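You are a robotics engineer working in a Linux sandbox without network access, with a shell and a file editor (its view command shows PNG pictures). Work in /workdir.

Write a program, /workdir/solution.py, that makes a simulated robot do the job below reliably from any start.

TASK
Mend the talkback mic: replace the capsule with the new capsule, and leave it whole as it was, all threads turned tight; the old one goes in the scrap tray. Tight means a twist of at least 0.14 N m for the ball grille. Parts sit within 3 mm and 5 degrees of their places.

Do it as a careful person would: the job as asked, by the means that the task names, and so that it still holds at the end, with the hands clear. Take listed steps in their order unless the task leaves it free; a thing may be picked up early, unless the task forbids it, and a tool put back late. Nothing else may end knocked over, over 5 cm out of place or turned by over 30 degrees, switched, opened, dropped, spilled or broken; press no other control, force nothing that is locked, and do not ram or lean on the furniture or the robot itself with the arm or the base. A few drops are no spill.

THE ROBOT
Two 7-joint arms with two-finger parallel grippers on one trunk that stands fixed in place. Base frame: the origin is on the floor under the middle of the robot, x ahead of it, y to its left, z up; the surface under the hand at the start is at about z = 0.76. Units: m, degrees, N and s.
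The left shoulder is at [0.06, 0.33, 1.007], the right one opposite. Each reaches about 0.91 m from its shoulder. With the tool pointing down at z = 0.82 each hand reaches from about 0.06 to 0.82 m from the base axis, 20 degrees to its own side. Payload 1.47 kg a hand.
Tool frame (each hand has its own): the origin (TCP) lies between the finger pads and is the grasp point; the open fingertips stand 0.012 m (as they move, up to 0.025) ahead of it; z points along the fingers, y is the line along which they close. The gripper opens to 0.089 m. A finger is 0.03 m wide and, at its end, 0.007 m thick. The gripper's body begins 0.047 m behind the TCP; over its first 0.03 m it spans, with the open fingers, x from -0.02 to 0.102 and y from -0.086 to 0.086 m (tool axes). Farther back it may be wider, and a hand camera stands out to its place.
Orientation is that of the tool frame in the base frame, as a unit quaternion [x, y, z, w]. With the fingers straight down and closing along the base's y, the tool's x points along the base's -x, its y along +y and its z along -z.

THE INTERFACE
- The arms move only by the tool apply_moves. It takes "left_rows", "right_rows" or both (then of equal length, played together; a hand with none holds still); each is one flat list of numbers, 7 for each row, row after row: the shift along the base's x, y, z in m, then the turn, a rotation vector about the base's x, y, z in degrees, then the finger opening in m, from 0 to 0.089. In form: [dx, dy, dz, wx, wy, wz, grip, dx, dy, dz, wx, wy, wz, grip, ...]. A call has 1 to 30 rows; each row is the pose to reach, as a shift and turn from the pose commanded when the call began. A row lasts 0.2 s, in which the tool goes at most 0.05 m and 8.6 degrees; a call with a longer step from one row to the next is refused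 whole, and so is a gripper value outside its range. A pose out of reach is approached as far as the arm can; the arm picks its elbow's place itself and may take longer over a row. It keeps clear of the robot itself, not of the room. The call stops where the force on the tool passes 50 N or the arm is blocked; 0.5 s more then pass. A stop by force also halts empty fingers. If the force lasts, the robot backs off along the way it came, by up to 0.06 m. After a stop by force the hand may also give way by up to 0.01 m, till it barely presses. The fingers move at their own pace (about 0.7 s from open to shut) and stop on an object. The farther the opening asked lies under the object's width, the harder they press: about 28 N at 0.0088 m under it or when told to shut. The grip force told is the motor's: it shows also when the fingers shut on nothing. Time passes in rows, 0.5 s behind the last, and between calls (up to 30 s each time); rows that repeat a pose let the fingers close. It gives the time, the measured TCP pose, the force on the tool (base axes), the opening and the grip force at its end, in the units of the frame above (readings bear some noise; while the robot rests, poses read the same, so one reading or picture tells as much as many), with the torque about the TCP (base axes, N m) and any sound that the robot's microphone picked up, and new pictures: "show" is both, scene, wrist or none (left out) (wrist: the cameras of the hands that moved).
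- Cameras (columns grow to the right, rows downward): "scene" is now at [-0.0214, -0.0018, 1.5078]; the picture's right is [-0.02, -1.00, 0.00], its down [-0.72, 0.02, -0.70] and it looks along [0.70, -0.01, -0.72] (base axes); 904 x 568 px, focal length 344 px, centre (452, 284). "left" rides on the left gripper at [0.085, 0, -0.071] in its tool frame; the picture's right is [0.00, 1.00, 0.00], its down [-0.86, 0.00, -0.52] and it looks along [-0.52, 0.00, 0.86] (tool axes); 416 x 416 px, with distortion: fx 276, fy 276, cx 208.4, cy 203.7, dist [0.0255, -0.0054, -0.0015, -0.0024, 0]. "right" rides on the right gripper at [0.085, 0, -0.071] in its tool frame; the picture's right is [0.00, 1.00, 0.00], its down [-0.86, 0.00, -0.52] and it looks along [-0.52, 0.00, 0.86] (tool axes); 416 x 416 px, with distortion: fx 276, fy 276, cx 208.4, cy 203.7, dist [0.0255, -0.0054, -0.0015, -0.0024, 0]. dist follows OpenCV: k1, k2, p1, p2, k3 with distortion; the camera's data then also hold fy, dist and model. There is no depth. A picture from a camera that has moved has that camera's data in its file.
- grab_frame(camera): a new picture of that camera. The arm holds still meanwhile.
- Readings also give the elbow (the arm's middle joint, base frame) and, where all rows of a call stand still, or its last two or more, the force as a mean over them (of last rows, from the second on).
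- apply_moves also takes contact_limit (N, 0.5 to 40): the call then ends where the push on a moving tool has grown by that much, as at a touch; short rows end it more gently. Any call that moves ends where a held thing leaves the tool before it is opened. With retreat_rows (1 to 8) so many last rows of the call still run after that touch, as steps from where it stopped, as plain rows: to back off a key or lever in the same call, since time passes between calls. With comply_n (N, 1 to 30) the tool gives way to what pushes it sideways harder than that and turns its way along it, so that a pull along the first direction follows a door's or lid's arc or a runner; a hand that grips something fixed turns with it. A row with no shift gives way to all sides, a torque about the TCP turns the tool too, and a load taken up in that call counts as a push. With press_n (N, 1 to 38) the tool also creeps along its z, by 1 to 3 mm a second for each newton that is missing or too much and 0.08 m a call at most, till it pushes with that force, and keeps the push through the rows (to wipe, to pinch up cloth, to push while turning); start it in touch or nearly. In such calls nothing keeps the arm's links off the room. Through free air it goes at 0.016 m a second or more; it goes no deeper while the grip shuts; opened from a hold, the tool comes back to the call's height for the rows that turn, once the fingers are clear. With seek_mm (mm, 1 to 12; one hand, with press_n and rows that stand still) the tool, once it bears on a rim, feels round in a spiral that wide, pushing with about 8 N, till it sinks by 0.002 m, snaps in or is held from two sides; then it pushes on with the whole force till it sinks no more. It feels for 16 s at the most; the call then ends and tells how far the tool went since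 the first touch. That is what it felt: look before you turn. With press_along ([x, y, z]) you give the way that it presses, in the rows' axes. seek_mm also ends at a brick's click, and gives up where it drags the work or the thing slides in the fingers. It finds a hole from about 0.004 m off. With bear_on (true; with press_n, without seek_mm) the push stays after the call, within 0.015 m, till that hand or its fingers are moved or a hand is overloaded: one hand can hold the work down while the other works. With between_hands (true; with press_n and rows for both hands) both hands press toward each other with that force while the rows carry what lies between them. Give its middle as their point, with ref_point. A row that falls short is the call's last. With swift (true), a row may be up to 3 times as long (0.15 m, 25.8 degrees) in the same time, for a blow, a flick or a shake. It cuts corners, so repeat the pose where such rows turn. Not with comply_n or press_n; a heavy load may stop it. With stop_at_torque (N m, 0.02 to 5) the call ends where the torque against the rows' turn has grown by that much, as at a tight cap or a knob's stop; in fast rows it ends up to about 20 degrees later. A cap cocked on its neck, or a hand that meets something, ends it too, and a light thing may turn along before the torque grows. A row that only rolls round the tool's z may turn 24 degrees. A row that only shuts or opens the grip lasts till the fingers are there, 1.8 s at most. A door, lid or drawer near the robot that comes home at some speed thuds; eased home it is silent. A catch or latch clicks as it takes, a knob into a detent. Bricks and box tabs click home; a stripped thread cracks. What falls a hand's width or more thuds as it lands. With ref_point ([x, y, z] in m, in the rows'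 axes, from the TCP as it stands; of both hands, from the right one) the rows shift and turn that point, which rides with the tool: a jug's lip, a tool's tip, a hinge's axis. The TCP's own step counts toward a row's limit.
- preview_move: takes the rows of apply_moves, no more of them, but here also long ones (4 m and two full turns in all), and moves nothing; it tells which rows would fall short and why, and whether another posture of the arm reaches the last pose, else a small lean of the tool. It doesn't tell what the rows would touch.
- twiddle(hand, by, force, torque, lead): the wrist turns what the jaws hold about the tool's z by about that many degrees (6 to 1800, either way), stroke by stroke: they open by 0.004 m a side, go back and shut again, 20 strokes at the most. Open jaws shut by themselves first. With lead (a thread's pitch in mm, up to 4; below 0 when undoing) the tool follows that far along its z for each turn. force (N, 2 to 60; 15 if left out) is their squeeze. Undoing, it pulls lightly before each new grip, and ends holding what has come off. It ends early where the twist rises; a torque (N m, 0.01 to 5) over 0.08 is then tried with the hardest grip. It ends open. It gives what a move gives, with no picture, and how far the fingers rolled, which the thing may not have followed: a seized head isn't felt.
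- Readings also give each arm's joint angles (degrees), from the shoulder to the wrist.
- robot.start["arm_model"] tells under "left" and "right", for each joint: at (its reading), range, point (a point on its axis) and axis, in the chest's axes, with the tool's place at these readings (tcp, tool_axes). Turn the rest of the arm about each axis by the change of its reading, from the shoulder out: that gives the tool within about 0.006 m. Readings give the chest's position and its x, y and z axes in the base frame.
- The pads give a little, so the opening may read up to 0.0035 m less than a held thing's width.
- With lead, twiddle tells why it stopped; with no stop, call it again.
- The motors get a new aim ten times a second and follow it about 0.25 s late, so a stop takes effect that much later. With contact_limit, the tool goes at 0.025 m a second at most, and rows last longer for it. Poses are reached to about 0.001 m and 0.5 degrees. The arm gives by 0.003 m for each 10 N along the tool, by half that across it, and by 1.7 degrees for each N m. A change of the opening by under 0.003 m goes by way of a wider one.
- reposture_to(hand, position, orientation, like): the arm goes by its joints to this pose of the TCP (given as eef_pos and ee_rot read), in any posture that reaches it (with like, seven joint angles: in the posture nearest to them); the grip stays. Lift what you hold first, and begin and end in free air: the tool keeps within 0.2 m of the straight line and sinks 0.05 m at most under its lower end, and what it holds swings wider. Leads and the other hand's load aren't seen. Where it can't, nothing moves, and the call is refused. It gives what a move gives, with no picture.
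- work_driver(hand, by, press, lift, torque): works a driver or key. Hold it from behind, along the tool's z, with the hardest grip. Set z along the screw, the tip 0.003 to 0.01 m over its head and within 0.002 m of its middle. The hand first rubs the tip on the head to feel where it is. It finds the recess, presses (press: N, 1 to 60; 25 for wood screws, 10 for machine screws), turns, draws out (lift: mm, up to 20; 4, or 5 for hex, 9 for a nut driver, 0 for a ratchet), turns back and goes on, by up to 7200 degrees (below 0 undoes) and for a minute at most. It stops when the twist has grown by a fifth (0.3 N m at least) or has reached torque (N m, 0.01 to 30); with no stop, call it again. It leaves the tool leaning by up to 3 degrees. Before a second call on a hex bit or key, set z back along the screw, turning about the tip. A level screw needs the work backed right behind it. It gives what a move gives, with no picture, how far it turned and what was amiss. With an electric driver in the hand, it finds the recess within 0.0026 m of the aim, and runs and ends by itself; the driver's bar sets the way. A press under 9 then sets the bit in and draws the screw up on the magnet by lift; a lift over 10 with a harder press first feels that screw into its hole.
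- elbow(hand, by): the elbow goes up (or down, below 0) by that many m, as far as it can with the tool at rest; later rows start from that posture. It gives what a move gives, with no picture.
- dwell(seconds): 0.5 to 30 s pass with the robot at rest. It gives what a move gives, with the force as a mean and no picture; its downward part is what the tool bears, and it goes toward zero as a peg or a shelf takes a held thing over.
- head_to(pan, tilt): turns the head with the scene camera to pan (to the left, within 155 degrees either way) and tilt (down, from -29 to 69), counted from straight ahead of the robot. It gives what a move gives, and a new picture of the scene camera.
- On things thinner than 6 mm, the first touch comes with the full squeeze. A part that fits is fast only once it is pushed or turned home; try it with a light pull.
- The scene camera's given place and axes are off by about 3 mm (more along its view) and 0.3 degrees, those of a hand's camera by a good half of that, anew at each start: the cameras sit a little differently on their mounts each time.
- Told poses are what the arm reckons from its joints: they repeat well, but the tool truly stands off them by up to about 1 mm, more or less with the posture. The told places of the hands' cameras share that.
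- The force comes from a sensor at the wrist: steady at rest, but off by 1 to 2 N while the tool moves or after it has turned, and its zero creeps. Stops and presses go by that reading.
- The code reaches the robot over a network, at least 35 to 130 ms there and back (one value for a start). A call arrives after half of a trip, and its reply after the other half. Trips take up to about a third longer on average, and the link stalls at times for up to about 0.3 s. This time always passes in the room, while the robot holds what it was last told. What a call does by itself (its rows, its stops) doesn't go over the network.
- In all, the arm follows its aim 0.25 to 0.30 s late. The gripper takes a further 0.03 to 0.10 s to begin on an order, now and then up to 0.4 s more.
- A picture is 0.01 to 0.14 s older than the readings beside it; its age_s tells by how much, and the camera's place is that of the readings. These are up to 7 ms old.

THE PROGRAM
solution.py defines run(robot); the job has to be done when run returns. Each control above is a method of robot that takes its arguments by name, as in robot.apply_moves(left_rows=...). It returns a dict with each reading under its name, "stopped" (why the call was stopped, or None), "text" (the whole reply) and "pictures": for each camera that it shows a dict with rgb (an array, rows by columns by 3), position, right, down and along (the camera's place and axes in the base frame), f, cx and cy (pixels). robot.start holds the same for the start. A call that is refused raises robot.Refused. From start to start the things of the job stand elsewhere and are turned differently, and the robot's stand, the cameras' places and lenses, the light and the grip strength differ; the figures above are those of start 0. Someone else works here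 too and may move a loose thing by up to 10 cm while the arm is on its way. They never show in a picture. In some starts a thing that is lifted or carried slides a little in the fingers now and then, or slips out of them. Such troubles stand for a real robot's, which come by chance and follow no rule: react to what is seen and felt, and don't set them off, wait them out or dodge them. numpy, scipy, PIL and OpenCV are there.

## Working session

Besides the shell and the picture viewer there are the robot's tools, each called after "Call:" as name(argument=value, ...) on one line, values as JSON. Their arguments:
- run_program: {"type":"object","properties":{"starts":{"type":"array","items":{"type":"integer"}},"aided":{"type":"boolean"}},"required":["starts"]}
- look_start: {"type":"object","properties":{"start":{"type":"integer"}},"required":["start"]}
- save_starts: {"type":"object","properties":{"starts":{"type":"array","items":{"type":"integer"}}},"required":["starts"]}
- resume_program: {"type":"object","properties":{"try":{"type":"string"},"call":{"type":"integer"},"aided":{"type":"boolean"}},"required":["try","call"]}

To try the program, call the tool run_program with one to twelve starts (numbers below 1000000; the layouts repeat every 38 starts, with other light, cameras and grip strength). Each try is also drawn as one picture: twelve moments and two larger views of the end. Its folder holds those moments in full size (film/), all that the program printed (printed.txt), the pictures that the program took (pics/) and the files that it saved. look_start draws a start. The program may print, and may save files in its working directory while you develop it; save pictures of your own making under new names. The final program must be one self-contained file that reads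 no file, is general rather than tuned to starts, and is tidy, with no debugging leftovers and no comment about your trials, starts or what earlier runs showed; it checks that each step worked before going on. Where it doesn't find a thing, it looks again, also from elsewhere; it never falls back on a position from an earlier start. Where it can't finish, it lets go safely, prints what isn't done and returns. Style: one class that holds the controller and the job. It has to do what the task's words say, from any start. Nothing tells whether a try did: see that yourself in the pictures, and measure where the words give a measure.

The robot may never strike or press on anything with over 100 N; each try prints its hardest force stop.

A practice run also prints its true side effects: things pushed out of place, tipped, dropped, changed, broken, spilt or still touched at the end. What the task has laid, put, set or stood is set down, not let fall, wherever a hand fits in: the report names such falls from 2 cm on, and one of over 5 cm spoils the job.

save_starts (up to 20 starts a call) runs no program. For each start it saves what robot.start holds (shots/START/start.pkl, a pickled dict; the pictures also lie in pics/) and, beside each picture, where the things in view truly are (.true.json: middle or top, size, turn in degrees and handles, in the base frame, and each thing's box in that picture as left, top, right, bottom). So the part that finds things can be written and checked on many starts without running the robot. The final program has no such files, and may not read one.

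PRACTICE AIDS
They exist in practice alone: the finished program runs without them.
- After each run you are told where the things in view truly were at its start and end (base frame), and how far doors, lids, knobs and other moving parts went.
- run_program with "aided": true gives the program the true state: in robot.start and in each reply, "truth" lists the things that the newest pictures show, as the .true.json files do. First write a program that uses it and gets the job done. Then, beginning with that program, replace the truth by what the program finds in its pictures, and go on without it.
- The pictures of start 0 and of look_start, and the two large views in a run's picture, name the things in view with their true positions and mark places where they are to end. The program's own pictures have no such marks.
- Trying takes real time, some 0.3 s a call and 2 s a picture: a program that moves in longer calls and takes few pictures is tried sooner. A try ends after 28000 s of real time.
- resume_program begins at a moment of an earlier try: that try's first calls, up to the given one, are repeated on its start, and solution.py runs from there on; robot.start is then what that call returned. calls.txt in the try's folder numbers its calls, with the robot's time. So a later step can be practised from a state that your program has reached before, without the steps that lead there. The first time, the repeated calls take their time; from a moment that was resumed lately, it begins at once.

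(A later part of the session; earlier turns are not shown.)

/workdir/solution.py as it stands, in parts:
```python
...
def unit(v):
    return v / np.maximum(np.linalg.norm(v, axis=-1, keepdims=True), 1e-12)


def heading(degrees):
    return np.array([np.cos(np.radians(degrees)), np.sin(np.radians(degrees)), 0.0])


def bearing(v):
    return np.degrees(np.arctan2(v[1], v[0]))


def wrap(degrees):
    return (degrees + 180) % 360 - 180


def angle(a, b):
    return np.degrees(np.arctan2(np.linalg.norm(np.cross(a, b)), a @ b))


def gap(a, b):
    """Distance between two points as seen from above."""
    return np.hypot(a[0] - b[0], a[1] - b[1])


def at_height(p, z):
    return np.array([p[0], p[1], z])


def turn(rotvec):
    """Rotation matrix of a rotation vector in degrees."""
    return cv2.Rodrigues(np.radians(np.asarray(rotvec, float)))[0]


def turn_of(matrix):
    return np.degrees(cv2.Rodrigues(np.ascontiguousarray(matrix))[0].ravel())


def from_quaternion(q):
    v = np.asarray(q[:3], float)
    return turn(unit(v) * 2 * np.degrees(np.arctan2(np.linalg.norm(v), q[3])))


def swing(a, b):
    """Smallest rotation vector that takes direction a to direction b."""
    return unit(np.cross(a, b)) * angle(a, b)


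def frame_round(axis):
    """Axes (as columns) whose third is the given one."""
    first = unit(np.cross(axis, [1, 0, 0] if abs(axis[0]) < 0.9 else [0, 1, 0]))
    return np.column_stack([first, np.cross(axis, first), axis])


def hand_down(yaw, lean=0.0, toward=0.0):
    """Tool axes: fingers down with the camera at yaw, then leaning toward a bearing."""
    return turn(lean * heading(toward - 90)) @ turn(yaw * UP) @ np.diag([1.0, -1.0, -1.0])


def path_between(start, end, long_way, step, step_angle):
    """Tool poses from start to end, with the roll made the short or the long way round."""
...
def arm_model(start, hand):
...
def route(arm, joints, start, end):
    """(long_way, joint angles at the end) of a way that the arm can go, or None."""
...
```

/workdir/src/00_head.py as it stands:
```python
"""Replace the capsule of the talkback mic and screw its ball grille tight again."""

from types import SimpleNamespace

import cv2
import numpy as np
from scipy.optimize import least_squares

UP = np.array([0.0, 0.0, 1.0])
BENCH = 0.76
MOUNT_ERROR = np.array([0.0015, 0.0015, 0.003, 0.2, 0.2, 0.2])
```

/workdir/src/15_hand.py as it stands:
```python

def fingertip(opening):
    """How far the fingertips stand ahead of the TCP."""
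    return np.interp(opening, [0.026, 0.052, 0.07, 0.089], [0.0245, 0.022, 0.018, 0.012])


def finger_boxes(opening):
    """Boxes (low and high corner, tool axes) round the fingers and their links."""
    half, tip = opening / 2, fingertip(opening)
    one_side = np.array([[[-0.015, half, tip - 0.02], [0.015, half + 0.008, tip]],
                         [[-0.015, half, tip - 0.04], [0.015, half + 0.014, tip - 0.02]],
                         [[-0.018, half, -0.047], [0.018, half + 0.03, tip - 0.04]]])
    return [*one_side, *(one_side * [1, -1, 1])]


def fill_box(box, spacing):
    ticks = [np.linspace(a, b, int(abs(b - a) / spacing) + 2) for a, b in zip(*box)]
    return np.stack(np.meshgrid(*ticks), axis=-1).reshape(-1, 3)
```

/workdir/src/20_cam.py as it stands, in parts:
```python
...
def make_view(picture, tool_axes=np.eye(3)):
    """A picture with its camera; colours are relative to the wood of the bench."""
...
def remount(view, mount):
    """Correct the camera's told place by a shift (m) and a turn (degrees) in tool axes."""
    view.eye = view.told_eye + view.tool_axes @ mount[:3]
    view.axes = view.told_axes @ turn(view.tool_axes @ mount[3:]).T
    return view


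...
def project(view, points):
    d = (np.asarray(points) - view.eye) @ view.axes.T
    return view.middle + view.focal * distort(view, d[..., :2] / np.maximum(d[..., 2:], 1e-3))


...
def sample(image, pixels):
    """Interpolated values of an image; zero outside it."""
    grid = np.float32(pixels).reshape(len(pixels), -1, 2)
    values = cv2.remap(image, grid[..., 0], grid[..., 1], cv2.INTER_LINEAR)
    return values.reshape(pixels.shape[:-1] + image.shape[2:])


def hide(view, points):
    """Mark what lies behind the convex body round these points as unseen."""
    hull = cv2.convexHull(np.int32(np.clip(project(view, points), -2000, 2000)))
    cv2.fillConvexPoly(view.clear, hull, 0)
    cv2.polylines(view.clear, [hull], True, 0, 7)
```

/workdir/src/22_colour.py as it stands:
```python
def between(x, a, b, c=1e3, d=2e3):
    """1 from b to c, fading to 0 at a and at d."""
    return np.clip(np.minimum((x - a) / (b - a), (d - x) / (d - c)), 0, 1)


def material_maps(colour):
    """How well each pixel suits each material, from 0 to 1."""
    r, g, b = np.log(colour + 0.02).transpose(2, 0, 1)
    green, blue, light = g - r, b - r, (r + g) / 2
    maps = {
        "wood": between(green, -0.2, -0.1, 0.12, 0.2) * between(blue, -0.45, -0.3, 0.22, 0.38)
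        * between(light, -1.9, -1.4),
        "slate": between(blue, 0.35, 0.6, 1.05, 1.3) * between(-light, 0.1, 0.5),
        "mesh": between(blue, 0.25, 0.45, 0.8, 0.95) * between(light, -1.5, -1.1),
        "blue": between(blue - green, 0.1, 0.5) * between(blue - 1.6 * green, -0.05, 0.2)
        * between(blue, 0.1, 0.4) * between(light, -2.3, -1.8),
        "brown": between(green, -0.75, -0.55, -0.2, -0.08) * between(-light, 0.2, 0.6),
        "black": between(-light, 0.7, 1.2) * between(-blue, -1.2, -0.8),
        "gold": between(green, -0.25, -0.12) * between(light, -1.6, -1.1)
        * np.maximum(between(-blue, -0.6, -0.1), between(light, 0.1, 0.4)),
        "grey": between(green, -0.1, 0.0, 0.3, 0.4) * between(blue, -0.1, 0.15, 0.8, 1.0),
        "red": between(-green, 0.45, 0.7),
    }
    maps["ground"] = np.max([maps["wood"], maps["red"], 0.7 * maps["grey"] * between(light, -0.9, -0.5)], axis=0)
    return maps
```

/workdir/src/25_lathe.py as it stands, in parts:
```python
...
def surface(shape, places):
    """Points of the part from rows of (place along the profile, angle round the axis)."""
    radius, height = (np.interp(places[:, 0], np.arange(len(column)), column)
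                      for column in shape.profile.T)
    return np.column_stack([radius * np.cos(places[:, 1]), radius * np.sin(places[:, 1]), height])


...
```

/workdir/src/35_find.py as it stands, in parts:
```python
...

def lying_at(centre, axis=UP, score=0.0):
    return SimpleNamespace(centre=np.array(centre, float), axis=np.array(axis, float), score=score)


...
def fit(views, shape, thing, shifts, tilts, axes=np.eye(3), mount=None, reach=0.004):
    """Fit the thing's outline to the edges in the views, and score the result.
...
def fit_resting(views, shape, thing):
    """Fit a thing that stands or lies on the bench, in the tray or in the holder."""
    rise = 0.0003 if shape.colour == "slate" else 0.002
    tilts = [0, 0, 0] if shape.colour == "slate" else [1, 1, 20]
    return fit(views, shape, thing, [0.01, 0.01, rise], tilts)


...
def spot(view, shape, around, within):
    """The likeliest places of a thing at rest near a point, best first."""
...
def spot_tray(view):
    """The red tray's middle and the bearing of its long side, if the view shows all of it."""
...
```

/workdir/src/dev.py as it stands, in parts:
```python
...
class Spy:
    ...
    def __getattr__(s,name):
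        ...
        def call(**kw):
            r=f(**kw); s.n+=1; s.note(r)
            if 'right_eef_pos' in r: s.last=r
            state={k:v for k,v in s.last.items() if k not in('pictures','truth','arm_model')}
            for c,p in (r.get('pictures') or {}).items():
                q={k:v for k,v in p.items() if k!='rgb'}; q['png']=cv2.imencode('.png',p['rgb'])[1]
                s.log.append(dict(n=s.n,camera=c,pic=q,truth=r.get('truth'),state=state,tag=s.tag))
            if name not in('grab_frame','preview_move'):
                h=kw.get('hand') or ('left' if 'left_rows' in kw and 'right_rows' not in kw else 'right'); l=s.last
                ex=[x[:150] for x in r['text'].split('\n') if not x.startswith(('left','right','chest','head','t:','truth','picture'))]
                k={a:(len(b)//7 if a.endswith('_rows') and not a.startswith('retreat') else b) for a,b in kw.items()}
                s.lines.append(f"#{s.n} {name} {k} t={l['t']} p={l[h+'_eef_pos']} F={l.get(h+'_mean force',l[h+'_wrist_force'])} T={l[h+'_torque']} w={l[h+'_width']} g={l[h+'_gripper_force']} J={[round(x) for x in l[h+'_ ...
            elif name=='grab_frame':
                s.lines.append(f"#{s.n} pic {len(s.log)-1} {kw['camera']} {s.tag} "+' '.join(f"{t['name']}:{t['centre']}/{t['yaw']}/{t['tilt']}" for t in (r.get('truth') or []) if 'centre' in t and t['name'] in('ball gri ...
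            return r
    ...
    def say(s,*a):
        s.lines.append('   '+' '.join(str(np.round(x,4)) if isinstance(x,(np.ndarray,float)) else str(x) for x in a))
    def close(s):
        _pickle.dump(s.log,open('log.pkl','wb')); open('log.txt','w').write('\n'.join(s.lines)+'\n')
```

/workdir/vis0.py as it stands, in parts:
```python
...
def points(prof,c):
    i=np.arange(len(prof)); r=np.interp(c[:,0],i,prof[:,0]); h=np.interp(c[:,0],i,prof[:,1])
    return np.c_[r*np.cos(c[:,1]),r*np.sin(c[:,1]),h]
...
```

```bash
cd /workdir && cat runs/014_start3/printed.txt | cut -c1-520 | tail -16; head -8 runs/013_start8/printed.txt | cut -c1-400
```

```text
go r t 9.6 p [0.5853, -0.0806, 0.8803] F [5.26, 0.71, 1.36] T [-0.3, 0.78, 0.01] w 0.0521 g 27.7 J [68, 39, -55, 95, 34, 65, -51] 
undo -54:-0.24(2) -56:-0.25(1) -59:-0.22(2) -62:-0.04(1) -64:-0.2(1) -67:-0.15(1) -70:-0.13(1) -72:-0.11(1) -76:-0.09(1) -79:-0.06(1) -81:-0.05(1) -84:-0.05(1) -87:-0.05(1) -89:-0.05(1)
[('ball grille', [0.585, -0.078, 0.874], -48.0), ('talkback microphone', [0.585, -0.078, 0.808], -86.0)]
tighten -87:0.0(1) -84:0.0(1) -81:0.02(1) -79:0.02(1) -76:0.04(1) -74:0.07(1) -71:0.09(1) -68:-0.05(1) -65:0.08(1) -62:0.11(1) -60:0.16(1) -57:0.17(1) -55:0.17(1) -52:0.16(2) -49:0.12(1) -46:0.08(1) -44:0.13(1) -41:0.2(2) -38:0.26(1) -35:0.19(1) -32:0.27(1) -30:0.29(1)
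[('ball grille', [0.583, -0.081, 0.874], -103.0), ('talkback microphone', [0.583, -0.081, 0.808], -103.0)]
press r t 59.7 p [0.5851, -0.0798, 0.8802] F [2.2, 1.6, 8.2] T [-0.4, 0.92, 0.28] w 0.0505 g 24.1 J [70, 41, -58, 95, 37, 66, -30] 
tighten pressed -27:0.48(8) -25:0.43(8) -22:0.5(8) -19:0.38(7) -16:0.42(7) -14:0.39(5) -11:0.38(6) -8:0.4(6) -5:0.46(6) -2:0.35(5) 0:0.3(4) 4:0.2(4)
[('ball grille', [0.582, -0.08, 0.874], -119.0), ('talkback microphone', [0.582, -0.08, 0.808], -119.0)]
press r t 77.1 p [0.5855, -0.0808, 0.8765] F [3.7, 1.4, 10.7] T [-0.39, 0.96, 0.07] w 0.0521 g 28.0 J [74, 46, -64, 94, 44, 68, 4] 
tighten pressed 6:0.1(9) 9:0.01(8) 11:0.3(7) 14:0.5(7) 17:0.48(7) 20:0.42(7) 23:0.39(6) 26:0.38(7) 28:0.38(6) 31:0.36(5) 34:0.39(5) 37:0.44(5)
[('ball grille', [0.582, -0.077, 0.874], -138.0), ('talkback microphone', [0.582, -0.077, 0.808], -138.0)]
press r t 94.5 p [0.5851, -0.0804, 0.8728] F [0.9, 0.9, 14.2] T [-0.29, 0.93, 0.29] w 0.0515 g 26.4 J [76, 49, -68, 94, 48, 70, 37] 
tighten pressed 40:0.35(12) 42:0.34(10) 45:0.33(9) 48:0.23(9) 51:0.2(7) 54:0.06(7) 56:0.13(5) 59:0.24(6) 62:0.29(6) 64:0.38(5) 67:0.4(5) 70:0.4(4)
[('ball grille', [0.583, -0.073, 0.874], -150.0), ('talkback microphone', [0.583, -0.073, 0.808], -150.0)]
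undo 68:-0.23(4) 66:-0.26(5) 63:-0.26(5) 60:-0.21(3) 57:-0.19(4) 54:-0.17(4) 52:-0.15(4) 49:-0.11(4) 46:-0.11(4) 43:-0.08(3) 40:-0.07(3) 37:-0.08(4) 34:-0.07(4) 32:-0.06(4) 29:-0.06(4) 26:-0.06(4) 24:-0.1(4) 21:-0.07(4) 18:-0.08(3) 15:-0.06(4) 12:-0.08(5) 9:-0.08(5) 6:-0.11(4) 4:-0.09(5)
[('ball grille', [0.578, -0.074, 0.875], -79.0), ('talkback microphone', [0.578, -0.073, 0.808], -144.0)]
go r t 220.2 p [0.5728, -0.1739, 0.869] F [-0.05, 0.08, 0.04] T [0.02, -0.02, 0.0] w 0.0 g 22.9 J [6, 19, 12, 110, -5, 52, -55] 
undo -58:0.0(0) -61:0.0(0) -64:0.0(0) -67:0.0(0) -70:0.0(0) -73:0.0(0) -76:0.0(0) -79:0.0(0) -81:0.0(0) -84:0.01(0) -87:0.0(0) -90:0.0(-1)
       new capsule [0.571, -0.319, 0.775] 138.0 0 [0.76, 0.791]
       ball grille [0.558, -0.109, 0.786] -11.0 180 [0.76, 0.812]
       capsule [0.635, -0.18, 0.863] -89.0 0 [0.847, 0.878]
       talkback microphone [0.635, -0.18, 0.808] -89.0 0 [0.76, 0.856]
tighten -87:0.0(0) -84:0.0(0) -81:0.0(0) -78:0.0(0) -76:0.0(0) -73:0.0(0) -70:0.0(0) -67:0.0(0) -64:0.0(0) -61:0.0(0) -58:0.0(0) -56:0.01(0) -53:0.0(0) -50:0.0(0) -47:0.0(0) -44:0.0(0) -41:0.0(0) -38:0.0(0) -36:0.0(0) -33:0.0(0)
       new capsule [0.571, -0.319, 0.775] 138.0 0 [0.76, 0.791]
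```

```bash
cd /workdir && python - <<'EOF'
s=open('src/22_colour.py').read()
s=s.replace('''        "black": between(-light, 0.7, 1.2) * between(-blue, -1.2, -0.8),''','''        "black": np.maximum(between(-light, 0.7, 1.2), between(blue, 0.15, 0.4) * between(-light, 0, 0.7))
        * between(-blue, -1.2, -0.8),''')
open('src/22_colour.py','w').write(s)
s=open('src/00_head.py').read()
s+='''CELL = 0.005
GRID = np.stack(np.broadcast_arrays(np.arange(0.1, 1.25, CELL)[:, None], np.arange(-0.9, 0.7, CELL), BENCH),
                axis=-1)
PARKING = {"left": ([0.28, 0.36, 1.08], 5), "right": ([0.30, -0.42, 1.08], -15)}
GRILLE_TWIST = 0.14


class Mishap(Exception):
    """A step didn't work; looking again and trying again may mend it."""

'''
open('src/00_head.py','w').write(s.replace('\n\nCELL','\nCELL'))
s=open('src/35_find.py').read().replace('lying_at','thing_at')
s+='''
def fit_best(views, shape, guesses, *errors):
    return max((fit(views, shape, guess, *errors) for guess in guesses), key=lambda thing: thing.score)


def fit_seated(view, name, mic):
    """Fit a part on top of the mic, seated or standing proud of its seat."""
    guesses = [thing_at(mic.centre + (SEAT[name] + proud) * UP) for proud in (0, 0.004, 0.008)]
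    return fit_best([view], PARTS[name], guesses, [0.001, 0.001, 0.003], [2, 2, 0])


def tray_coordinates(tray, points):
    """Distances of points from the tray's middle, along its long and its short side."""
    return abs((points - tray.centre) @ np.column_stack([tray.axis, np.cross(UP, tray.axis)]))


def area_not_red(view, tray):
    """The area (m^2) of the largest patch inside the tray that isn't the tray's own red."""
    ticks = np.arange(-0.07, 0.07, 0.001)
    level = tray.centre + np.stack(np.broadcast_arrays(ticks[:, None], ticks, TRAY[2]), axis=-1)
    inside = (tray_coordinates(tray, level) < TRAY[:2] / 2 - 0.006).all(axis=-1)
    other = np.maximum(view.materials["grey"], view.materials["wood"]) * view.clear
    patches = np.uint8(inside & (sample(other, project(view, level)) > 0.5))
    patches = cv2.morphologyEx(patches, cv2.MORPH_OPEN, np.ones((3, 3)))
    return cv2.connectedComponentsWithStats(patches)[2][1:, cv2.CC_STAT_AREA].max(initial=0) * 1e-6

'''
open('src/35_find.py','w').write(s)
EOF
cat >> src/15_hand.py <<'EOF'

def hand_points(opening):
    """Points all over the fingers, the gripper's body, its camera and the wrist (tool axes)."""
    body = [[[-0.025, -0.075, -0.08], [0.025, 0.075, -0.047]],
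            [[0.025, -0.045, -0.1], [0.102, 0.045, -0.047]],
            [[-0.042, -0.05, -0.3], [0.042, 0.05, -0.08]]]
    return np.vstack([fill_box(box, 0.008) for box in finger_boxes(opening)]
                     + [fill_box(box, 0.022) for box in body])


def clearance(points, poses, heights):
    """How far these points of the tool stay above a map of heights, over all the poses."""
    placed = np.vstack([p + points @ r.T for p, r in poses])
    cells = np.clip(np.int32((placed[:, :2] - GRID[0, 0, :2]) / CELL + 0.5), 0, np.array(heights.shape) - 1)
    return (placed[:, 2] - BENCH - heights[cells[:, 0], cells[:, 1]]).min()


def moved(pose, shift):
    return pose[0] + shift, pose[1]


def backed(pose, distance):
    return moved(pose, -distance * pose[1][:, 2])

EOF
cat > src/40_grips.py <<'EOF'

# ---------------------------------------------------------------- grips

GRIP_WIDTH = {"grille": 0.052, "old": 0.026, "new": 0.026}


def grip_pose(name, thing, side, tilt):
    """Tool pose that grips a part across its axis, with the camera toward side.

    At tilt 0 the hand comes from the part's top, at 90 or -90 square to its axis.
    The fingers leave a capsule's foot free, so that it can be pushed home in this grip.
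    """
    sin, cos = np.sin(np.radians(tilt)), np.cos(np.radians(tilt))
    r = np.column_stack([cos * side + sin * thing.axis, np.cross(side, thing.axis),
                         sin * side - cos * thing.axis])
    if name == "grille":
        return thing.centre - 0.005 * r[:, 2], r
    tips = thing.centre + (0.015 * abs(sin) - 0.0035) * thing.axis + 0.0105 * sin * side
    return off_the_bench((tips - fingertip(0) * r[:, 2], r))


def off_the_bench(pose):
    """The pose, raised if need be until the shut fingertips clear the bench."""
    corners = np.vstack([fill_box(box, 1) for box in finger_boxes(0.026)])
    return moved(pose, max(0, BENCH + 0.0025 - (pose[0] + corners @ pose[1].T)[:, 2].min()) * UP)


def rough_grip_pose(thing, r):
    """Tool pose that pinches a capsule whichever way it lies."""
    return off_the_bench((thing.centre - (fingertip(0) - 0.011) * r[:, 2], r))


def in_tool(pose, thing):
    return thing_at((thing.centre - pose[0]) @ pose[1], thing.axis @ pose[1])


def in_room(pose, thing):
    return thing_at(pose[0] + pose[1] @ thing.centre, pose[1] @ thing.axis)


def upright_pose(held, centre, yaw):
    """Tool pose that stands the held part upright at centre."""
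    r = turn(swing(hand_down(yaw) @ held.axis, UP)) @ hand_down(yaw)
    return centre - r @ held.centre, r


def part_points(name, thing):
    places = np.array([(i, a) for i in range(len(PARTS[name].profile)) for a in np.arange(12) * np.pi / 6])
    return thing.centre + surface(PARTS[name], places) @ frame_round(thing.axis).T

EOF
cat > src/50_class.py <<'EOF'

# ---------------------------------------------------------------- the controller and the job

class MicMender:
    """Drives the robot through the repair; what it does next follows from what it sees."""

    def __init__(self, robot):
        self.robot, self.now, self.hand = robot, robot.start, "right"
        self.arms = {hand: arm_model(robot.start, hand) for hand in PARKING}
        self.opening = dict.fromkeys(PARKING, 0.089)
        self.mounts = {hand: np.zeros(6) for hand in PARKING}
        self.wood = np.zeros(GRID.shape[:2], bool)
        self.bench = np.zeros(GRID.shape[:2], bool)
        self.mic = self.tray = self.held = None
        self.on_mic = "grille"
        self.loose = {}
        self.swapped = self.scrapped = self.tight = False

    # -- readings

    def read(self, what):
        return np.array(self.now[f"{self.hand}_{what}"])

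    def tool(self):
        return self.read("eef_pos"), from_quaternion(self.read("ee_rot"))

    def outward(self, point):
        """Bearing of a point from the working arm's shoulder."""
        return bearing(point - self.arms[self.hand].points[0])

    # -- obstacles

    def obstacles(self, without=None):
        """Height maps of the things of the job, and of the clutter (whatever isn't seen as wood)."""
        known, clutter = np.zeros(self.wood.shape, np.float32), self.bench & ~self.wood

        def mark(region, height):
            known[region] = np.maximum(known[region], height)
            clutter[region] = False

        def disc(centre, radius):
            return np.linalg.norm(GRID[..., :2] - centre[:2], axis=-1) < radius

        for radius, height in ((0.065, 0), (0.056, 0.016), (0.04, 0.025), (0.026, 0.096)):
            mark(disc(self.mic.centre, radius), height)
        if self.on_mic and self.on_mic != without:
            mark(disc(self.mic.centre, GRIP_WIDTH[self.on_mic] / 2 + CELL),
                 SEAT[self.on_mic] + PARTS[self.on_mic].profile[:, 1].max())
        if self.tray:
            beyond = (tray_coordinates(self.tray, GRID) - TRAY[:2] / 2).max(axis=-1)
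            mark(beyond < 0.012, 0)
            mark(abs(beyond) < 0.006, TRAY[2])
        for name, thing in self.loose.items():
            radius = PARTS[name].radius
            mark(disc(thing.centre, radius + 0.008), 0)
            if name != without:
                mark(disc(thing.centre, radius), thing.centre[2] - BENCH + radius)
        clutter = cv2.morphologyEx(np.uint8(clutter), cv2.MORPH_OPEN, np.ones((3, 3)))
        bulk = cv2.distanceTransform(clutter, cv2.DIST_L2, 3) * CELL
        return known, cv2.dilate(clutter * np.minimum(0.04 + bulk, 0.12), np.ones((3, 3)))

    def body(self):
        """Points of the working hand and of what it holds."""
        if self.held:
            return np.vstack([hand_points(self.read("width")), part_points(self.held.name, self.held)])
        return hand_points(self.opening[self.hand])

    def free_spot(self):
        """A place on bare wood near the mic, far from all things and from the bench's edge."""
        free = self.bench & (np.maximum(*self.obstacles()) == 0)
        room = cv2.distanceTransform(np.uint8(free), cv2.DIST_L2, 5) * CELL
        cost = np.linalg.norm(GRID - self.mic.centre, axis=-1) - 4 * np.minimum(room, 0.11)
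        for hand in {"right", self.hand}:
            reach = np.linalg.norm((GRID - self.arms[hand].points[0])[..., :2], axis=-1)
            cost += 5 * np.maximum(abs(reach - 0.52) - 0.08, 0)
        return GRID[np.unravel_index(cost.argmin(), cost.shape)]

    # -- moving

    def play(self, poses, **options):
        """Send the tool through the poses; tell why it stopped early, or None."""
        for first in range(0, len(poses), 28):
            (p0, r0), part = self.tool(), poses[first:first + 28]
            rows = [float(x) for p, r in part + part[-1:]
                    for x in (*(p - p0), *turn_of(r @ r0.T), self.opening[self.hand])]
            self.now = self.robot.apply_moves(**{f"{self.hand}_rows": rows}, **options)
            self.check_hold()
            if self.now["stopped"]:
                return self.now["stopped"]
        return None

    def check_hold(self):
        if not self.held:
            return
        if self.now["stopped"] and "force on the tool changed" not in self.now["stopped"]:
            self.now = self.robot.dwell(seconds=0.7)
        if self.read("width") < 0.6 * GRIP_WIDTH[self.held.name]:
            name, below = self.held.name, at_height(self.tool()[0], BENCH + 0.02)
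            self.loose[name], self.held = thing_at(below), None
            raise Mishap(f"the {WORDS[name]} slipped out of the fingers")

    def move(self, pose, step=0.02, **options):
        """Go straight to a pose nearby."""
        return self.play(path_between(self.tool(), pose, False, step, 6), **options)

    def settle(self, pose):
        if np.linalg.norm(self.tool()[0] - pose[0]) > 0.0004:
            self.move(pose)

    def set_fingers(self, opening):
        self.opening[self.hand] = opening
        self.play([self.tool()] * 3)

    def reaches(self, *poses):
        """Whether the arm can go from where it is through these poses."""
        joints, start = self.read("joint angles"), self.tool()
        for pose in poses:
            way = route(self.arms[self.hand], joints, start, pose)
            if way is None:
                return False
            joints, start = way[1], pose
        return True

    def way_to(self, end):
        """Poses of the lowest way to the end pose that clears everything on the bench, or None."""
        start, body, arm = self.tool(), self.body(), self.arms[self.hand]
        heights = np.maximum(*self.obstacles()) if self.mic else np.full(self.wood.shape, 0.2)
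        least = [min(0.015, clearance(body, [pose], heights) - 0.003) for pose in (start, end)]

        def over(pose, level, inward):
            if level <= pose[0][2]:
                return pose
            return at_height(pose[0], level) - inward * heading(self.outward(pose[0])), pose[1]

        for level, inward in [(z, d) for z in np.arange(0.80, 1.13, 0.04) for d in (0, 0.07)]:
            stops = [start, over(start, level, inward), over(end, level, inward), end]
            joints, poses = self.read("joint angles"), []
            for a, b, margin in zip(stops, stops[1:], (least[0], 0.015, least[1])):
                if a is b:
                    continue
                way = clearance(body, [a, b], heights) >= margin and route(arm, joints, a, b)
                leg = way and path_between(a, b, way[0], 0.03, 7)
                if not way or clearance(body, leg, heights) < margin:
                    break
                joints, poses = way[1], poses + leg
            else:
                return poses
        return None

    def travel(self, pose, poses=None):
        poses = poses or self.way_to(pose)
        if poses is None:
            raise Mishap("no free way for the arm")
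        stopped = self.play(poses)
        if stopped or np.linalg.norm(self.tool()[0] - pose[0]) > 0.006:
            raise Mishap(f"the arm didn't get there ({stopped})")

    def park(self):
        place, yaw = PARKING[self.hand]
        self.travel((np.array(place), hand_down(yaw)))

    def touch_down(self, depth):
        """Lower the tool gently until it bears on something; tell whether it does."""
        return bool(self.move(moved(self.tool(), -depth * UP), 0.004, contact_limit=4))

    # -- looking

    def look(self, hide_held=True):
        """A picture of the working hand's camera."""
        picture = self.robot.grab_frame(camera=self.hand)["pictures"][self.hand]
        p, r = self.tool()
        view = remount(make_view(picture, r), self.mounts[self.hand])
        for box in finger_boxes(self.read("width")):
            hide(view, p + fill_box(box, 1) @ r.T)
        if self.held and hide_held:
            hide(view, part_points(self.held.name, in_room((p, r), self.held)))
        if not self.held:
            self.note_wood(view)
        return view

    def note_wood(self, view):
        self.wood |= sample(view.materials["wood"] * view.clear, project(view, GRID)) > 0.6

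    def look_at(self, point, distance=0.08, unlike=(), slant=25):
        """Look at a point from a free place, from another direction than the views in unlike."""
        known, body, out = self.obstacles()[0], self.body(), self.outward(point)
        now = wrap(bearing(self.tool()[1][:, 0]) - out)
        options = []
        for spin in range(-150, 151, 30):
            for lean in (0, 15, 30, 45):
                for farther in (0, 0.04, 0.08, 0.14):
                    r = hand_down(out + spin, lean, out)
                    p = point - r @ [0.015, 0, distance + farther]
                    eye = p + r @ [0.085, 0, -0.071]
                    if all(angle(eye - point, view.eye - point) > 28 for view in unlike):
                        cost = (lean / 40 + farther / 0.06 + abs(spin) / 300 + abs(spin - now) / 300
                                + max(0, slant - angle(eye - point, UP)) / 10)
                        options.append((cost, (p, r), eye))
        for _, pose, eye in sorted(options, key=lambda option: option[0]):
            sight = point + np.arange(0.04, 0.2, 0.005)[:, None] * unit(eye - point)
            if (clearance(sight, [(0, np.eye(3))], known) > 0 and clearance(body, [pose], known) > 0.018
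                    and self.reaches(pose) and (poses := self.way_to(pose))):
                self.travel(pose, poses)
                return self.look()
        return None

    def look_with_head(self, pan):
        view = make_view(self.robot.head_to(pan=pan, tilt=48)["pictures"]["scene"])
        self.note_wood(view)
        return view

    def survey(self):
        """Find the bench, the mic and the tray, and calibrate the right hand's camera on the mic."""
        for self.hand in ("left", "right"):
            self.park()
        shape = MIC_WITH["grille"]
        for pan in (0, -20, 20):
            view = self.look_with_head(pan)
            mics = [thing for thing in spot(view, shape, [0.62, 0], 0.5) if thing.score > 0.3]
            self.mic, self.tray = mics[0] if mics else self.mic, self.tray or spot_tray(view)
            if self.mic and self.tray:
                break
        if not self.mic:
            raise Mishap("the mic isn't in sight")
        _, labels, stats, _ = cv2.connectedComponentsWithStats(
            cv2.erode(np.uint8(self.wood), np.ones((3, 3))))
        near = np.linalg.norm(GRID - self.mic.centre, axis=-1) < 0.2
        top = labels == 1 + np.bincount(labels[near], minlength=2)[1:].argmax()
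        self.bench = cv2.fillConvexPoly(np.uint8(top), cv2.convexHull(cv2.findNonZero(np.uint8(top))), 1) > 0

        self.inspect_mic()
        views = [self.look()]
        for _ in range(3):
            views += filter(None, [self.look_at(self.mic.centre + 0.1 * UP, 0.095, unlike=views)])
        for reach in (0.008, 0.004):
            fitted = fit(views, shape, self.mic, [0.01, 0.01, 0.0003], [0, 0, 0], mount=np.zeros(6), reach=reach)
            self.mic = fitted
        if fitted.score < 0.65:
            raise Mishap("the views of the mic don't agree")
        self.mounts[self.hand] = fitted.mount
        found = [thing for view in views
                 for thing in spot(remount(view, fitted.mount), PARTS["new"], self.mic.centre, 0.3)]
        if found:
            self.loose["new"] = max(found, key=lambda thing: thing.score)

    def read_mic(self, view):
        """Update the mic's place and what is on top of it; tell whether the view shows it."""
        guesses = [self.mic]
        for _ in range(2):
            fits = [fit_resting([view], shape, guess) for shape in MIC_WITH.values() for guess in guesses]
            mic = max(fits, key=lambda thing: thing.score, default=thing_at(self.mic.centre))
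            if mic.score > 0.6:
                break
            guesses = spot(view, MIC_WITH[self.on_mic], self.mic.centre, 0.2)[:2]
        if mic.score < 0.35:
            return False
        shift, self.mic = gap(mic.centre, self.mic.centre), mic
        if mic.score < 0.6 or shift > 0.02:
            return False
        tops = {name: fit_seated(view, name, mic) for name in PARTS}
        name = max(tops, key=lambda name: tops[name].score)
        self.on_mic, self.top = (name, tops[name]) if tops[name].score > 0.4 else (None, None)
        self.loose.pop(self.on_mic, None)
        return True

    def inspect_mic(self):
        views = []
        for distance in (0.095, 0.095, 0.2, 0.095, 0.2, 0.095):
            view = self.look_at(self.mic.centre + 0.09 * UP, distance, unlike=views[-1:])
            if view and self.read_mic(view):
                return view
            views += filter(None, [view])
        raise Mishap("the mic isn't where it was")

    def find_tray(self):
        """Look at the tray and note its place; return the view."""
        middle = (self.tray or self.mic).centre
        for place in [middle] * 2 + [middle + 0.14 * heading(a) for a in range(90, 450, 60)]:
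            view = self.look_at(place, 0.17, slant=0)
            if view and (tray := spot_tray(view)):
                self.tray = tray
                return view
        raise Mishap("the scrap tray isn't in sight")

    def locate(self, name):
        """Find a loose part, in ever wider rounds, and measure it from two directions."""
        shape, last = PARTS[name], at_height(self.loose.get(name, self.mic).centre, BENCH + 0.015)
        places = [last] + [last + radius * heading(a) for radius, step in ((0.16, 72), (0.34, 36))
                           for a in range(180, 540, step)]
        leads, tried = [self.loose[name]] if name in self.loose else [], []
        for _ in range(32):
            leads = [lead for lead in leads if sum(gap(lead.centre, p) < 0.02 for p in tried) < 2]
            if leads:
                point = leads.pop(0).centre
                tried.append(point)
                views = list(filter(None, [self.look_at(point)]))
                near = [thing for view in views for thing in spot(view, shape, point, 0.04)[:3]]
                if near and near[0].score > 0.3:
                    views += filter(None, [self.look_at(near[0].centre, unlike=views)])
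                    near += spot(views[-1], shape, near[0].centre, 0.03)[:3]
                    best = max((fit_resting(views, shape, thing) for thing in near), key=lambda t: t.score)
                    if best.score > 0.47:
                        self.loose[name] = best
                        return best
            elif places:
                point = places.pop(0)
                views = list(filter(None, [self.look_at(point, 0.2, slant=0)]))
            else:
                break
            leads += [thing for view in views[-1:] for thing in spot(view, shape, point, 0.25)[:3]
                      if thing.score > 0.33]
            leads.sort(key=lambda thing: -thing.score)
        raise Mishap(f"the {WORDS[name]} isn't in sight")

    def look_again(self, name):
        """Measure a loose part once more from where the hand is; it must not have moved."""
        before = self.loose[name]
        thing = fit([self.look()], PARTS[name], before, [0.002, 0.002, 0.0003], [0.5, 0.5, 5])
        if thing.score < 0.35 or gap(thing.centre, before.centre) > 0.005:
            raise Mishap(f"the {WORDS[name]} has moved")
        self.loose[name] = thing
        return thing

    def look_at_held(self):
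        """Measure how the held part sits in the fingers."""
        pose, name = self.tool(), self.held.name
        before = in_room(pose, self.held)
        guesses = [thing_at(before.centre + slide * way, before.axis)
                   for slide in (0, 0.004, 0.008, 0.012) for way in (pose[1][:, 2], -UP)][1:]
        thing = fit_best([self.look(hide_held=False)], PARTS[name], guesses,
                         [0.0015, 0.0005, 0.003], [0.5, 4, 0.5], pose[1])
        if thing.edges > 0.6:
            self.note_held(name, thing)

    # -- picking up and putting down

    def note_held(self, name, thing):
        self.held = in_tool(self.tool(), thing)
        self.held.name = name
        self.loose.pop(name, None)

    def close_on(self, name, thing, slack=0.003):
        self.set_fingers(0)
        if abs(self.read("width") - GRIP_WIDTH[name]) > slack:
            raise Mishap(f"the fingers didn't close on the {WORDS[name]}")
        self.note_held(name, thing)
        self.held.centre[1] = 0

    def let_go(self):
        """Open the fingers a little and draw them back off the part."""
        name, self.held = self.held.name, None
        self.set_fingers(GRIP_WIDTH[name] + 0.016)
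        self.move(backed(self.tool(), 0.05))

    def choose_grip(self, name, grips, then=lambda pose: [[]]):
        """The cheapest of the (cost, grip) that is free and within reach, with one of the ways on."""
        known, clutter = self.obstacles(without=name)
        thing, body = self.loose[name], hand_points(GRIP_WIDTH[name] + 0.02)
        options = []
        for cost, grip in grips:
            pose = grip(thing)
            approach = [backed(pose, distance) for distance in (0, 0.02, 0.04)]
            if clearance(body, approach, known) > 0.001:
                spin = wrap(bearing(pose[1][:, 0]) - self.outward(thing.centre))
                cost += abs(spin) / 150 + max(0, -clearance(body, approach, clutter)) / 0.005
                options.append((cost, grip, pose))
        for _, grip, pose in sorted(options, key=lambda option: option[0]):
            there = [backed(pose, 0.05), pose, moved(pose, 0.03 * UP)]
            if self.reaches(*there) and any(self.reaches(*there, *on) for on in then(pose)):
                return grip
        return None

    def pick(self, name, grip, slack=0.003):
        """Take a loose part in the given grip, looking once more on the way in."""
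        self.opening[self.hand] = GRIP_WIDTH[name] + 0.02 + slack
        self.travel(backed(grip(self.loose[name]), 0.05))
        pose = grip(self.look_again(name))
        self.move(backed(pose, 0.04))
        if self.move(pose, 0.005, contact_limit=5):
            raise Mishap(f"the fingers met something on the way to the {WORDS[name]}")
        thing = self.look_again(name)
        self.settle(grip(thing))
        self.close_on(name, thing, slack)
        self.move(moved(self.tool(), 0.03 * UP), 0.01)

    def put_down(self, place, turns):
        """Set the held part down at a place, in the first of the tool's turns that is possible."""
        name, heights = self.held.name, np.maximum(*self.obstacles())
        body = self.body()
        for r in turns:
            pose = (at_height(place - r @ self.held.centre, place[2] - (body @ r.T)[:, 2].min()), r)
            above = moved(pose, 0.025 * UP)
            opened = hand_points(GRIP_WIDTH[name] + 0.016)
            if clearance(opened, [pose], heights) > -0.001 and self.reaches(above, pose):
                break
        else:
            raise Mishap(f"no way to set the {WORDS[name]} down")
        self.travel(above)
        if not self.touch_down(0.035):
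            raise Mishap(f"the {WORDS[name]} didn't touch down")
        self.loose[name] = in_room(self.tool(), self.held)
        self.let_go()

    def plain_turns(self, place, leans=(0,)):
        out = self.outward(place)
        return [hand_down(out + spin, lean, out) for lean in leans for spin in (0, -45, 45, -90, 90)]

    def put_aside(self):
        place = self.free_spot()
        self.put_down(place, self.plain_turns(place))

    # -- the steps of the job

    def grip_on_mic(self, name):
        """Bring the open fingers round the part on top of the mic, square and centred, and shut them."""
        def grip():
            return grip_pose(name, thing_at(self.mic.centre + SEAT[name] * UP), heading(yaw), 0)

        def check():
            before = self.mic.centre
            mic = fit_resting([self.look()], MIC_WITH[name], self.mic)
            if mic.score < 0.5 or gap(mic.centre, before) > 0.004:
                raise Mishap("the mic has moved")
            self.mic = mic

        yaw = self.outward(self.mic.centre)
        self.opening[self.hand] = GRIP_WIDTH[name] + 0.024
        self.travel(backed(grip(), 0.065 if name == "grille" else 0.04))
        check()
        self.move(backed(grip(), 0.035))
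        if self.move(grip(), 0.005, contact_limit=5):
            raise Mishap(f"the fingers met something on the way to the {WORDS[name]}")
        check()
        self.settle(grip())
        self.set_fingers(0)
        if abs(self.read("width") - GRIP_WIDTH[name]) > 0.003:
            raise Mishap(f"the fingers didn't close on the {WORDS[name]}")

    def press_and_turn(self, degrees, **options):
        """Turn the gripped grille (clockwise if positive) while pressing the mic on the bench."""
        p, r = self.tool()
        steps = np.linspace(0, degrees, 22)
        self.play([(p, r)] * 3, press_n=10)
        p = self.tool()[0]
        return self.play([(p, turn(-step * UP) @ r) for step in steps], press_n=10, **options)

    def twiddle(self, degrees, torque):
        """Spin the grille along its thread; tell why the spinning stopped and how far it went."""
        self.now = self.robot.twiddle(hand=self.hand, by=degrees, force=20, torque=torque,
                                      lead=float(np.sign(degrees)))
        self.opening[self.hand] = 0 if self.read("gripper_force") > 5 else float(self.read("width"))
        return self.now["stopped"] or "", abs(float(self.now.get("fingers rolled", degrees)))

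    def take_grille_off(self):
        self.grip_on_mic("grille")
        self.press_and_turn(-60)
        self.set_fingers(0.07)
        self.move(grip_pose("grille", thing_at(self.mic.centre + SEAT["grille"] * UP), self.tool()[1][:, 0], 0))
        for _ in range(4):
            stopped, _ = self.twiddle(-720, 0.5)
            if stopped:
                break
        if "come off" not in stopped:
            raise Mishap("the grille is still on its thread")
        self.note_held("grille", in_room(self.tool(), thing_at([0, 0, 0.005], -UP)))
        self.on_mic = "old"
        self.move(moved(self.tool(), 0.045 * UP), 0.008)
        self.look_at_held()
        self.put_aside()

    def pull_old_capsule(self):
        self.grip_on_mic("old")
        self.note_held("old", thing_at(self.mic.centre + SEAT["old"] * UP))
        self.on_mic = None
        self.move(moved(self.tool(), 0.03 * UP), 0.003)
        self.scrap_held_capsule()

    def scrap_held_capsule(self):
        self.find_tray()
        floor = self.tray.centre + 0.004 * UP
        self.put_down(floor, self.plain_turns(floor, (0, 10, 20, 30, 40)))

    def old_capsule_is_in_tray(self):
        views = [self.find_tray()]
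        for _ in range(3):
            if area_not_red(views[-1], self.tray) > 40e-6:
                return True
            views += filter(None, [self.look_at(self.tray.centre + 0.015 * UP, 0.11, unlike=views)])
        return False

    def fetch_old_capsule(self):
        self.locate("old")
        self.pick_anyhow("old")
        self.scrap_held_capsule()

    def pick_anyhow(self, name):
        raise Mishap("todo")

    def over_socket(self, held, lift):
        """Tool poses, the handiest first, that hold a part upright over its seat on the mic."""
        out, known = self.outward(self.mic.centre), self.obstacles()[0]
        centre = self.mic.centre + SEAT["new"] * UP
        poses = [upright_pose(held, centre, out + spin)
                 for spin in sorted(range(-150, 151, 30), key=abs)]
        return [moved(pose, lift * UP) for pose in poses if clearance(hand_points(0.042), [pose], known) > -0.001]

    def fit_new_capsule(self):
        thing = self.locate("new")
        if thing.axis[2] > 0.7:
            grips = [(abs(tilt) / 25, lambda t, yaw=yaw, tilt=tilt: grip_pose("new", thing_at(t.centre), heading(yaw), tilt))
                     for tilt in (0, 12, 24, 36, 48) for yaw in range(0, 360, 15)]
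        elif thing.axis[2] > -0.7:
            grips = [(cost, lambda t, tilt=tilt: grip_pose("new", thing_at(t.centre, unit(t.axis * [1, 1, 0])), -np.sign(tilt) * UP, tilt))
                     for cost, tilt in enumerate((75, 62, 90, -60, -50))]
        else:
            grips = []
        grip = self.choose_grip("new", grips, lambda pose: (
            [over, moved(over, -0.035 * UP)] for over in self.over_socket(in_tool(pose, thing), 0.03)))
        if not grip:
            raise Mishap("no grip")
        self.pick("new", grip)
        self.insert_held_capsule()

    def insert_held_capsule(self):
        self.inspect_mic()
        self.look_at_held()
        for over in self.over_socket(self.held, 0.025):
            if self.reaches(over, moved(over, -0.03 * UP)):
                break
        else:
            raise Mishap("the socket is out of reach in this grip")
        self.travel(over)
        self.look_at_held()
        self.line_up("new", 0.014)
        self.touch_down(0.016)
        self.play([self.tool()] * 4, press_n=12, seek_mm=5, press_along=[0, 0, -1])
        proud = in_room(self.tool(), self.held).centre[2] - BENCH - SEAT["new"]
        if "snap" not in self.now["text"] and proud > 0.003:
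            raise Mishap("the new capsule didn't go into the socket")
        self.on_mic = "new"
        self.let_go()

    def line_up(self, name, lift):
        """Hold the part upright, right over its seat."""
        r = turn(swing(in_room(self.tool(), self.held).axis, UP)) @ self.tool()[1]
        pose = (self.mic.centre + (SEAT[name] + lift) * UP - r @ self.held.centre, r)
        self.move(moved(pose, max(0, self.tool()[0][2] - pose[0][2]) * UP))
        self.move(pose, 0.01)
        self.settle(pose)

    def put_grille_on(self):
        thing = self.locate("grille")
        if thing.axis[2] < 0:
            raise Mishap("todo flip")
        grips = [(tilt / 10, lambda t, yaw=yaw, tilt=tilt: grip_pose("grille", thing_at(t.centre), heading(yaw), tilt))
                 for tilt in (0, 15, 30, 45) for yaw in range(0, 360, 15)]
        grip = self.choose_grip("grille", grips)
        if not grip:
            raise Mishap("no grip")
        self.pick("grille", grip)
        self.inspect_mic()
        self.look_at_held()
        self.travel(upright_pose(self.held, self.mic.centre + (SEAT["grille"] + 0.05) * UP, self.outward(self.mic.centre)))
        self.look_at_held()
        self.line_up("grille", 0.034)
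        self.touch_down(0.036)
        proud = in_room(self.tool(), self.held).centre[2] - BENCH - SEAT["grille"]
        if proud > 0.006:
            raise Mishap("the grille didn't go over the neck")
        self.on_mic = "grille"
        self.let_go()

    def screw_grille_tight(self):
        self.grip_on_mic("grille")
        for _ in range(3):
            stopped, _ = self.twiddle(720, 0.08)
            if stopped:
                break
        if "rose" not in stopped:
            raise Mishap("the grille's thread didn't take")
        self.move(grip_pose("grille", thing_at(self.mic.centre + SEAT["grille"] * UP), self.tool()[1][:, 0], 0))
        idle = self.read("torque")[2]
        self.set_fingers(0)
        self.press_and_turn(50, stop_at_torque=0.22)
        twist = self.read("torque")[2] - idle
        self.set_fingers(0.07)
        self.move(backed(self.tool(), 0.05))
        if twist < 1.4 * GRILLE_TWIST:
            raise Mishap("the grille isn't tight yet")
        self.tight = True

    def next_step(self):
        """Look at the mic and do what is due; tell whether all is done."""
        if not self.mounts["right"].any():
            self.survey()
        self.inspect_mic()
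        self.swapped = self.on_mic == "new" or (self.swapped and self.on_mic == "grille")
        if self.on_mic == "grille" and not self.swapped:
            self.take_grille_off()
        elif self.on_mic == "old":
            self.pull_old_capsule()
            self.scrapped = self.old_capsule_is_in_tray()
        elif not self.scrapped:
            if not self.old_capsule_is_in_tray():
                self.fetch_old_capsule()
            self.scrapped = self.old_capsule_is_in_tray()
        elif self.on_mic is None:
            self.fit_new_capsule()
        elif self.on_mic == "new":
            self.put_grille_on()
        elif not self.tight:
            self.screw_grille_tight()
        else:
            self.scrapped = self.old_capsule_is_in_tray()
            return self.scrapped
        return False

    def recover(self):
        """Get clear of the work, and set down what the hand still holds."""
        if self.held:
            self.move(moved(self.tool(), 0.04 * UP), 0.01)
            self.put_aside()
        else:
            self.set_fingers(min(0.089, max(0.045, float(self.read("width")) + 0.016)))
            self.move(backed(self.tool(), 0.05))

    def mend(self):
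        done = troubled = False
        for _ in range(20):
            try:
                if troubled:
                    self.recover()
                troubled, done = False, self.next_step()
            except Mishap as mishap:
                print(f"Trying again: {mishap}.")
                troubled = True
            if done:
                break
        self.park()
        print("The mic is mended." if done else "Not finished.")


def run(robot):
    MicMender(robot).mend()
EOF
sed -i 's/^GRILLE_TWIST = 0.14/GRILLE_TWIST = 0.14\nWORDS = {"grille": "ball grille", "old": "old capsule", "new": "new capsule"}/' src/00_head.py
sed -i 's/return SimpleNamespace(centre=np.array(centre, float), axis=np.array(axis, float), score=score)/return SimpleNamespace(centre=np.array(centre, float), axis=np.array(axis, float), score=score, edges=0)/' src/35_find.py
cat > src/dev2.py <<'EOF'

import functools as _ft, traceback as _tb
_NAME={'grille':'ball grille','old':'capsule','new':'new capsule','mic':'talkback microphone'}
def _d(t):
    return 'None' if t is None else f"c={np.round(t.centre,4)} a={np.round(t.axis,3)} s={t.score:.2f} e={t.edges:.2f}"
def _wrap(name):
    f=getattr(MicMender,name)
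    @_ft.wraps(f)
    def g(self,*a,**k):
        old=self.robot.tag; self.robot.tag=name+(':'+a[0] if a and isinstance(a[0],str) else '')
        if name not in('read_mic','look_again','look_at_held'): self.robot.say('>>',self.robot.tag)
        try: r=f(self,*a,**k)
        except Mishap as m:
            if not hasattr(m,'said'): m.said=1; self.robot.say('!! MISHAP',m,'in',name)
            raise
        finally: self.robot.tag=old
        if name=='read_mic': self.robot.say('mic',r,_d(self.mic),self.on_mic,_d(getattr(self,'top',None)))
        if name in('locate','look_again'): self.robot.say(name,_d(r))
        if name=='look_at_held': self.robot.say('held',_d(self.held),'room',_d(in_room(self.tool(),self.held)))
        if name=='survey': self.robot.say('mount',self.mounts['right']*[1000,1000,1000,1,1,1],_d(self.mic),'new',_d(self.loose.get('new')))
        if name=='old_capsule_is_in_tray': self.robot.say('in tray',r)
        return r
    setattr(MicMender,name,g)
for _n in 'survey read_mic inspect_mic find_tray locate look_again look_at_held pick put_down grip_on_mic take_grille_off pull_old_capsule old_capsule_is_in_tray fetch_old_capsule fit_new_capsule insert_held_capsule put_grille_on screw_grille_tight recover next_step pick_anyhow turn_grille_over bring_nearer hand_over'.split():
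    if hasattr(MicMender,_n): _wrap(_n)
def run(robot):
    robot=Spy(robot); m=MicMender(robot); t0=_time.process_time()
    try: (experiment(m) if 'experiment' in globals() else m.mend())
    except Exception: robot.say(_tb.format_exc()); raise
    finally:
        robot.say('cpu',_time.process_time()-t0); robot.close(); _pickle.dump({k:v for k,v in vars(m).items() if k not in('robot','now')},open('state.pkl','wb'))
EOF
cat > mk.sh <<'EOF'
#!/bin/bash
# mk.sh [final | experiment.py]
cd /workdir
cat src/[0-9]*.py > solution.py
if [ "$1" != final ]; then cat src/dev.py src/dev2.py $1 >> solution.py; fi
python -m py_compile solution.py && wc -l solution.py
EOF
./mk.sh
```

```text
1343 solution.py
```

Call:
run_program(starts=[3], aided=true)

```text
start 3: the program ran to its end; ended at 417 s after 136 calls; force stops 0; side effects: none; picture: runs/017_start3/film.png
truly, at the start (base frame, m): new capsule middle [0.696, -0.123, 0.775], turned 35.0 degrees; ball grille middle [0.585, -0.08, 0.874], turned -90.0 degrees; scrap tray top [0.575, 0.145, 0.764], turned -88.0 degrees; talkback microphone middle [0.585, -0.08, 0.808], turned -90.0 degrees; scrap tray middle [0.575, 0.145, 0.772], turned -88.0 degrees; capsule holder middle [0.575, 0.035, 0.766], turned -90.0 degrees
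truly, at the end (base frame, m): ball grille middle [0.585, -0.079, 0.874], turned 80.0 degrees; capsule middle [0.573, 0.142, 0.779], turned -73.0 degrees; scrap tray top [0.576, 0.145, 0.764], turned -88.0 degrees
truly, parts that move: left spring contact slides from 0 (shut) to 5 (open) mm: -0 at the start, -0 to -0 on the way, -0 at the end; heat knob turns from 0 (shut) to 270 (open) degrees: 0 at the start, 0 to 0 on the way, 0 at the end; soldering station switch turns from -12 (shut) to 12 (open) degrees: -12 at the start, -12 to -12 on the way, -12 at the end; tool drawer slides from 0 (shut) to 320 (open) mm: 0 at the start, 0 to 0 on the way, 0 at the end
Trying again: the grille isn't tight yet.
The mic is mended.
```

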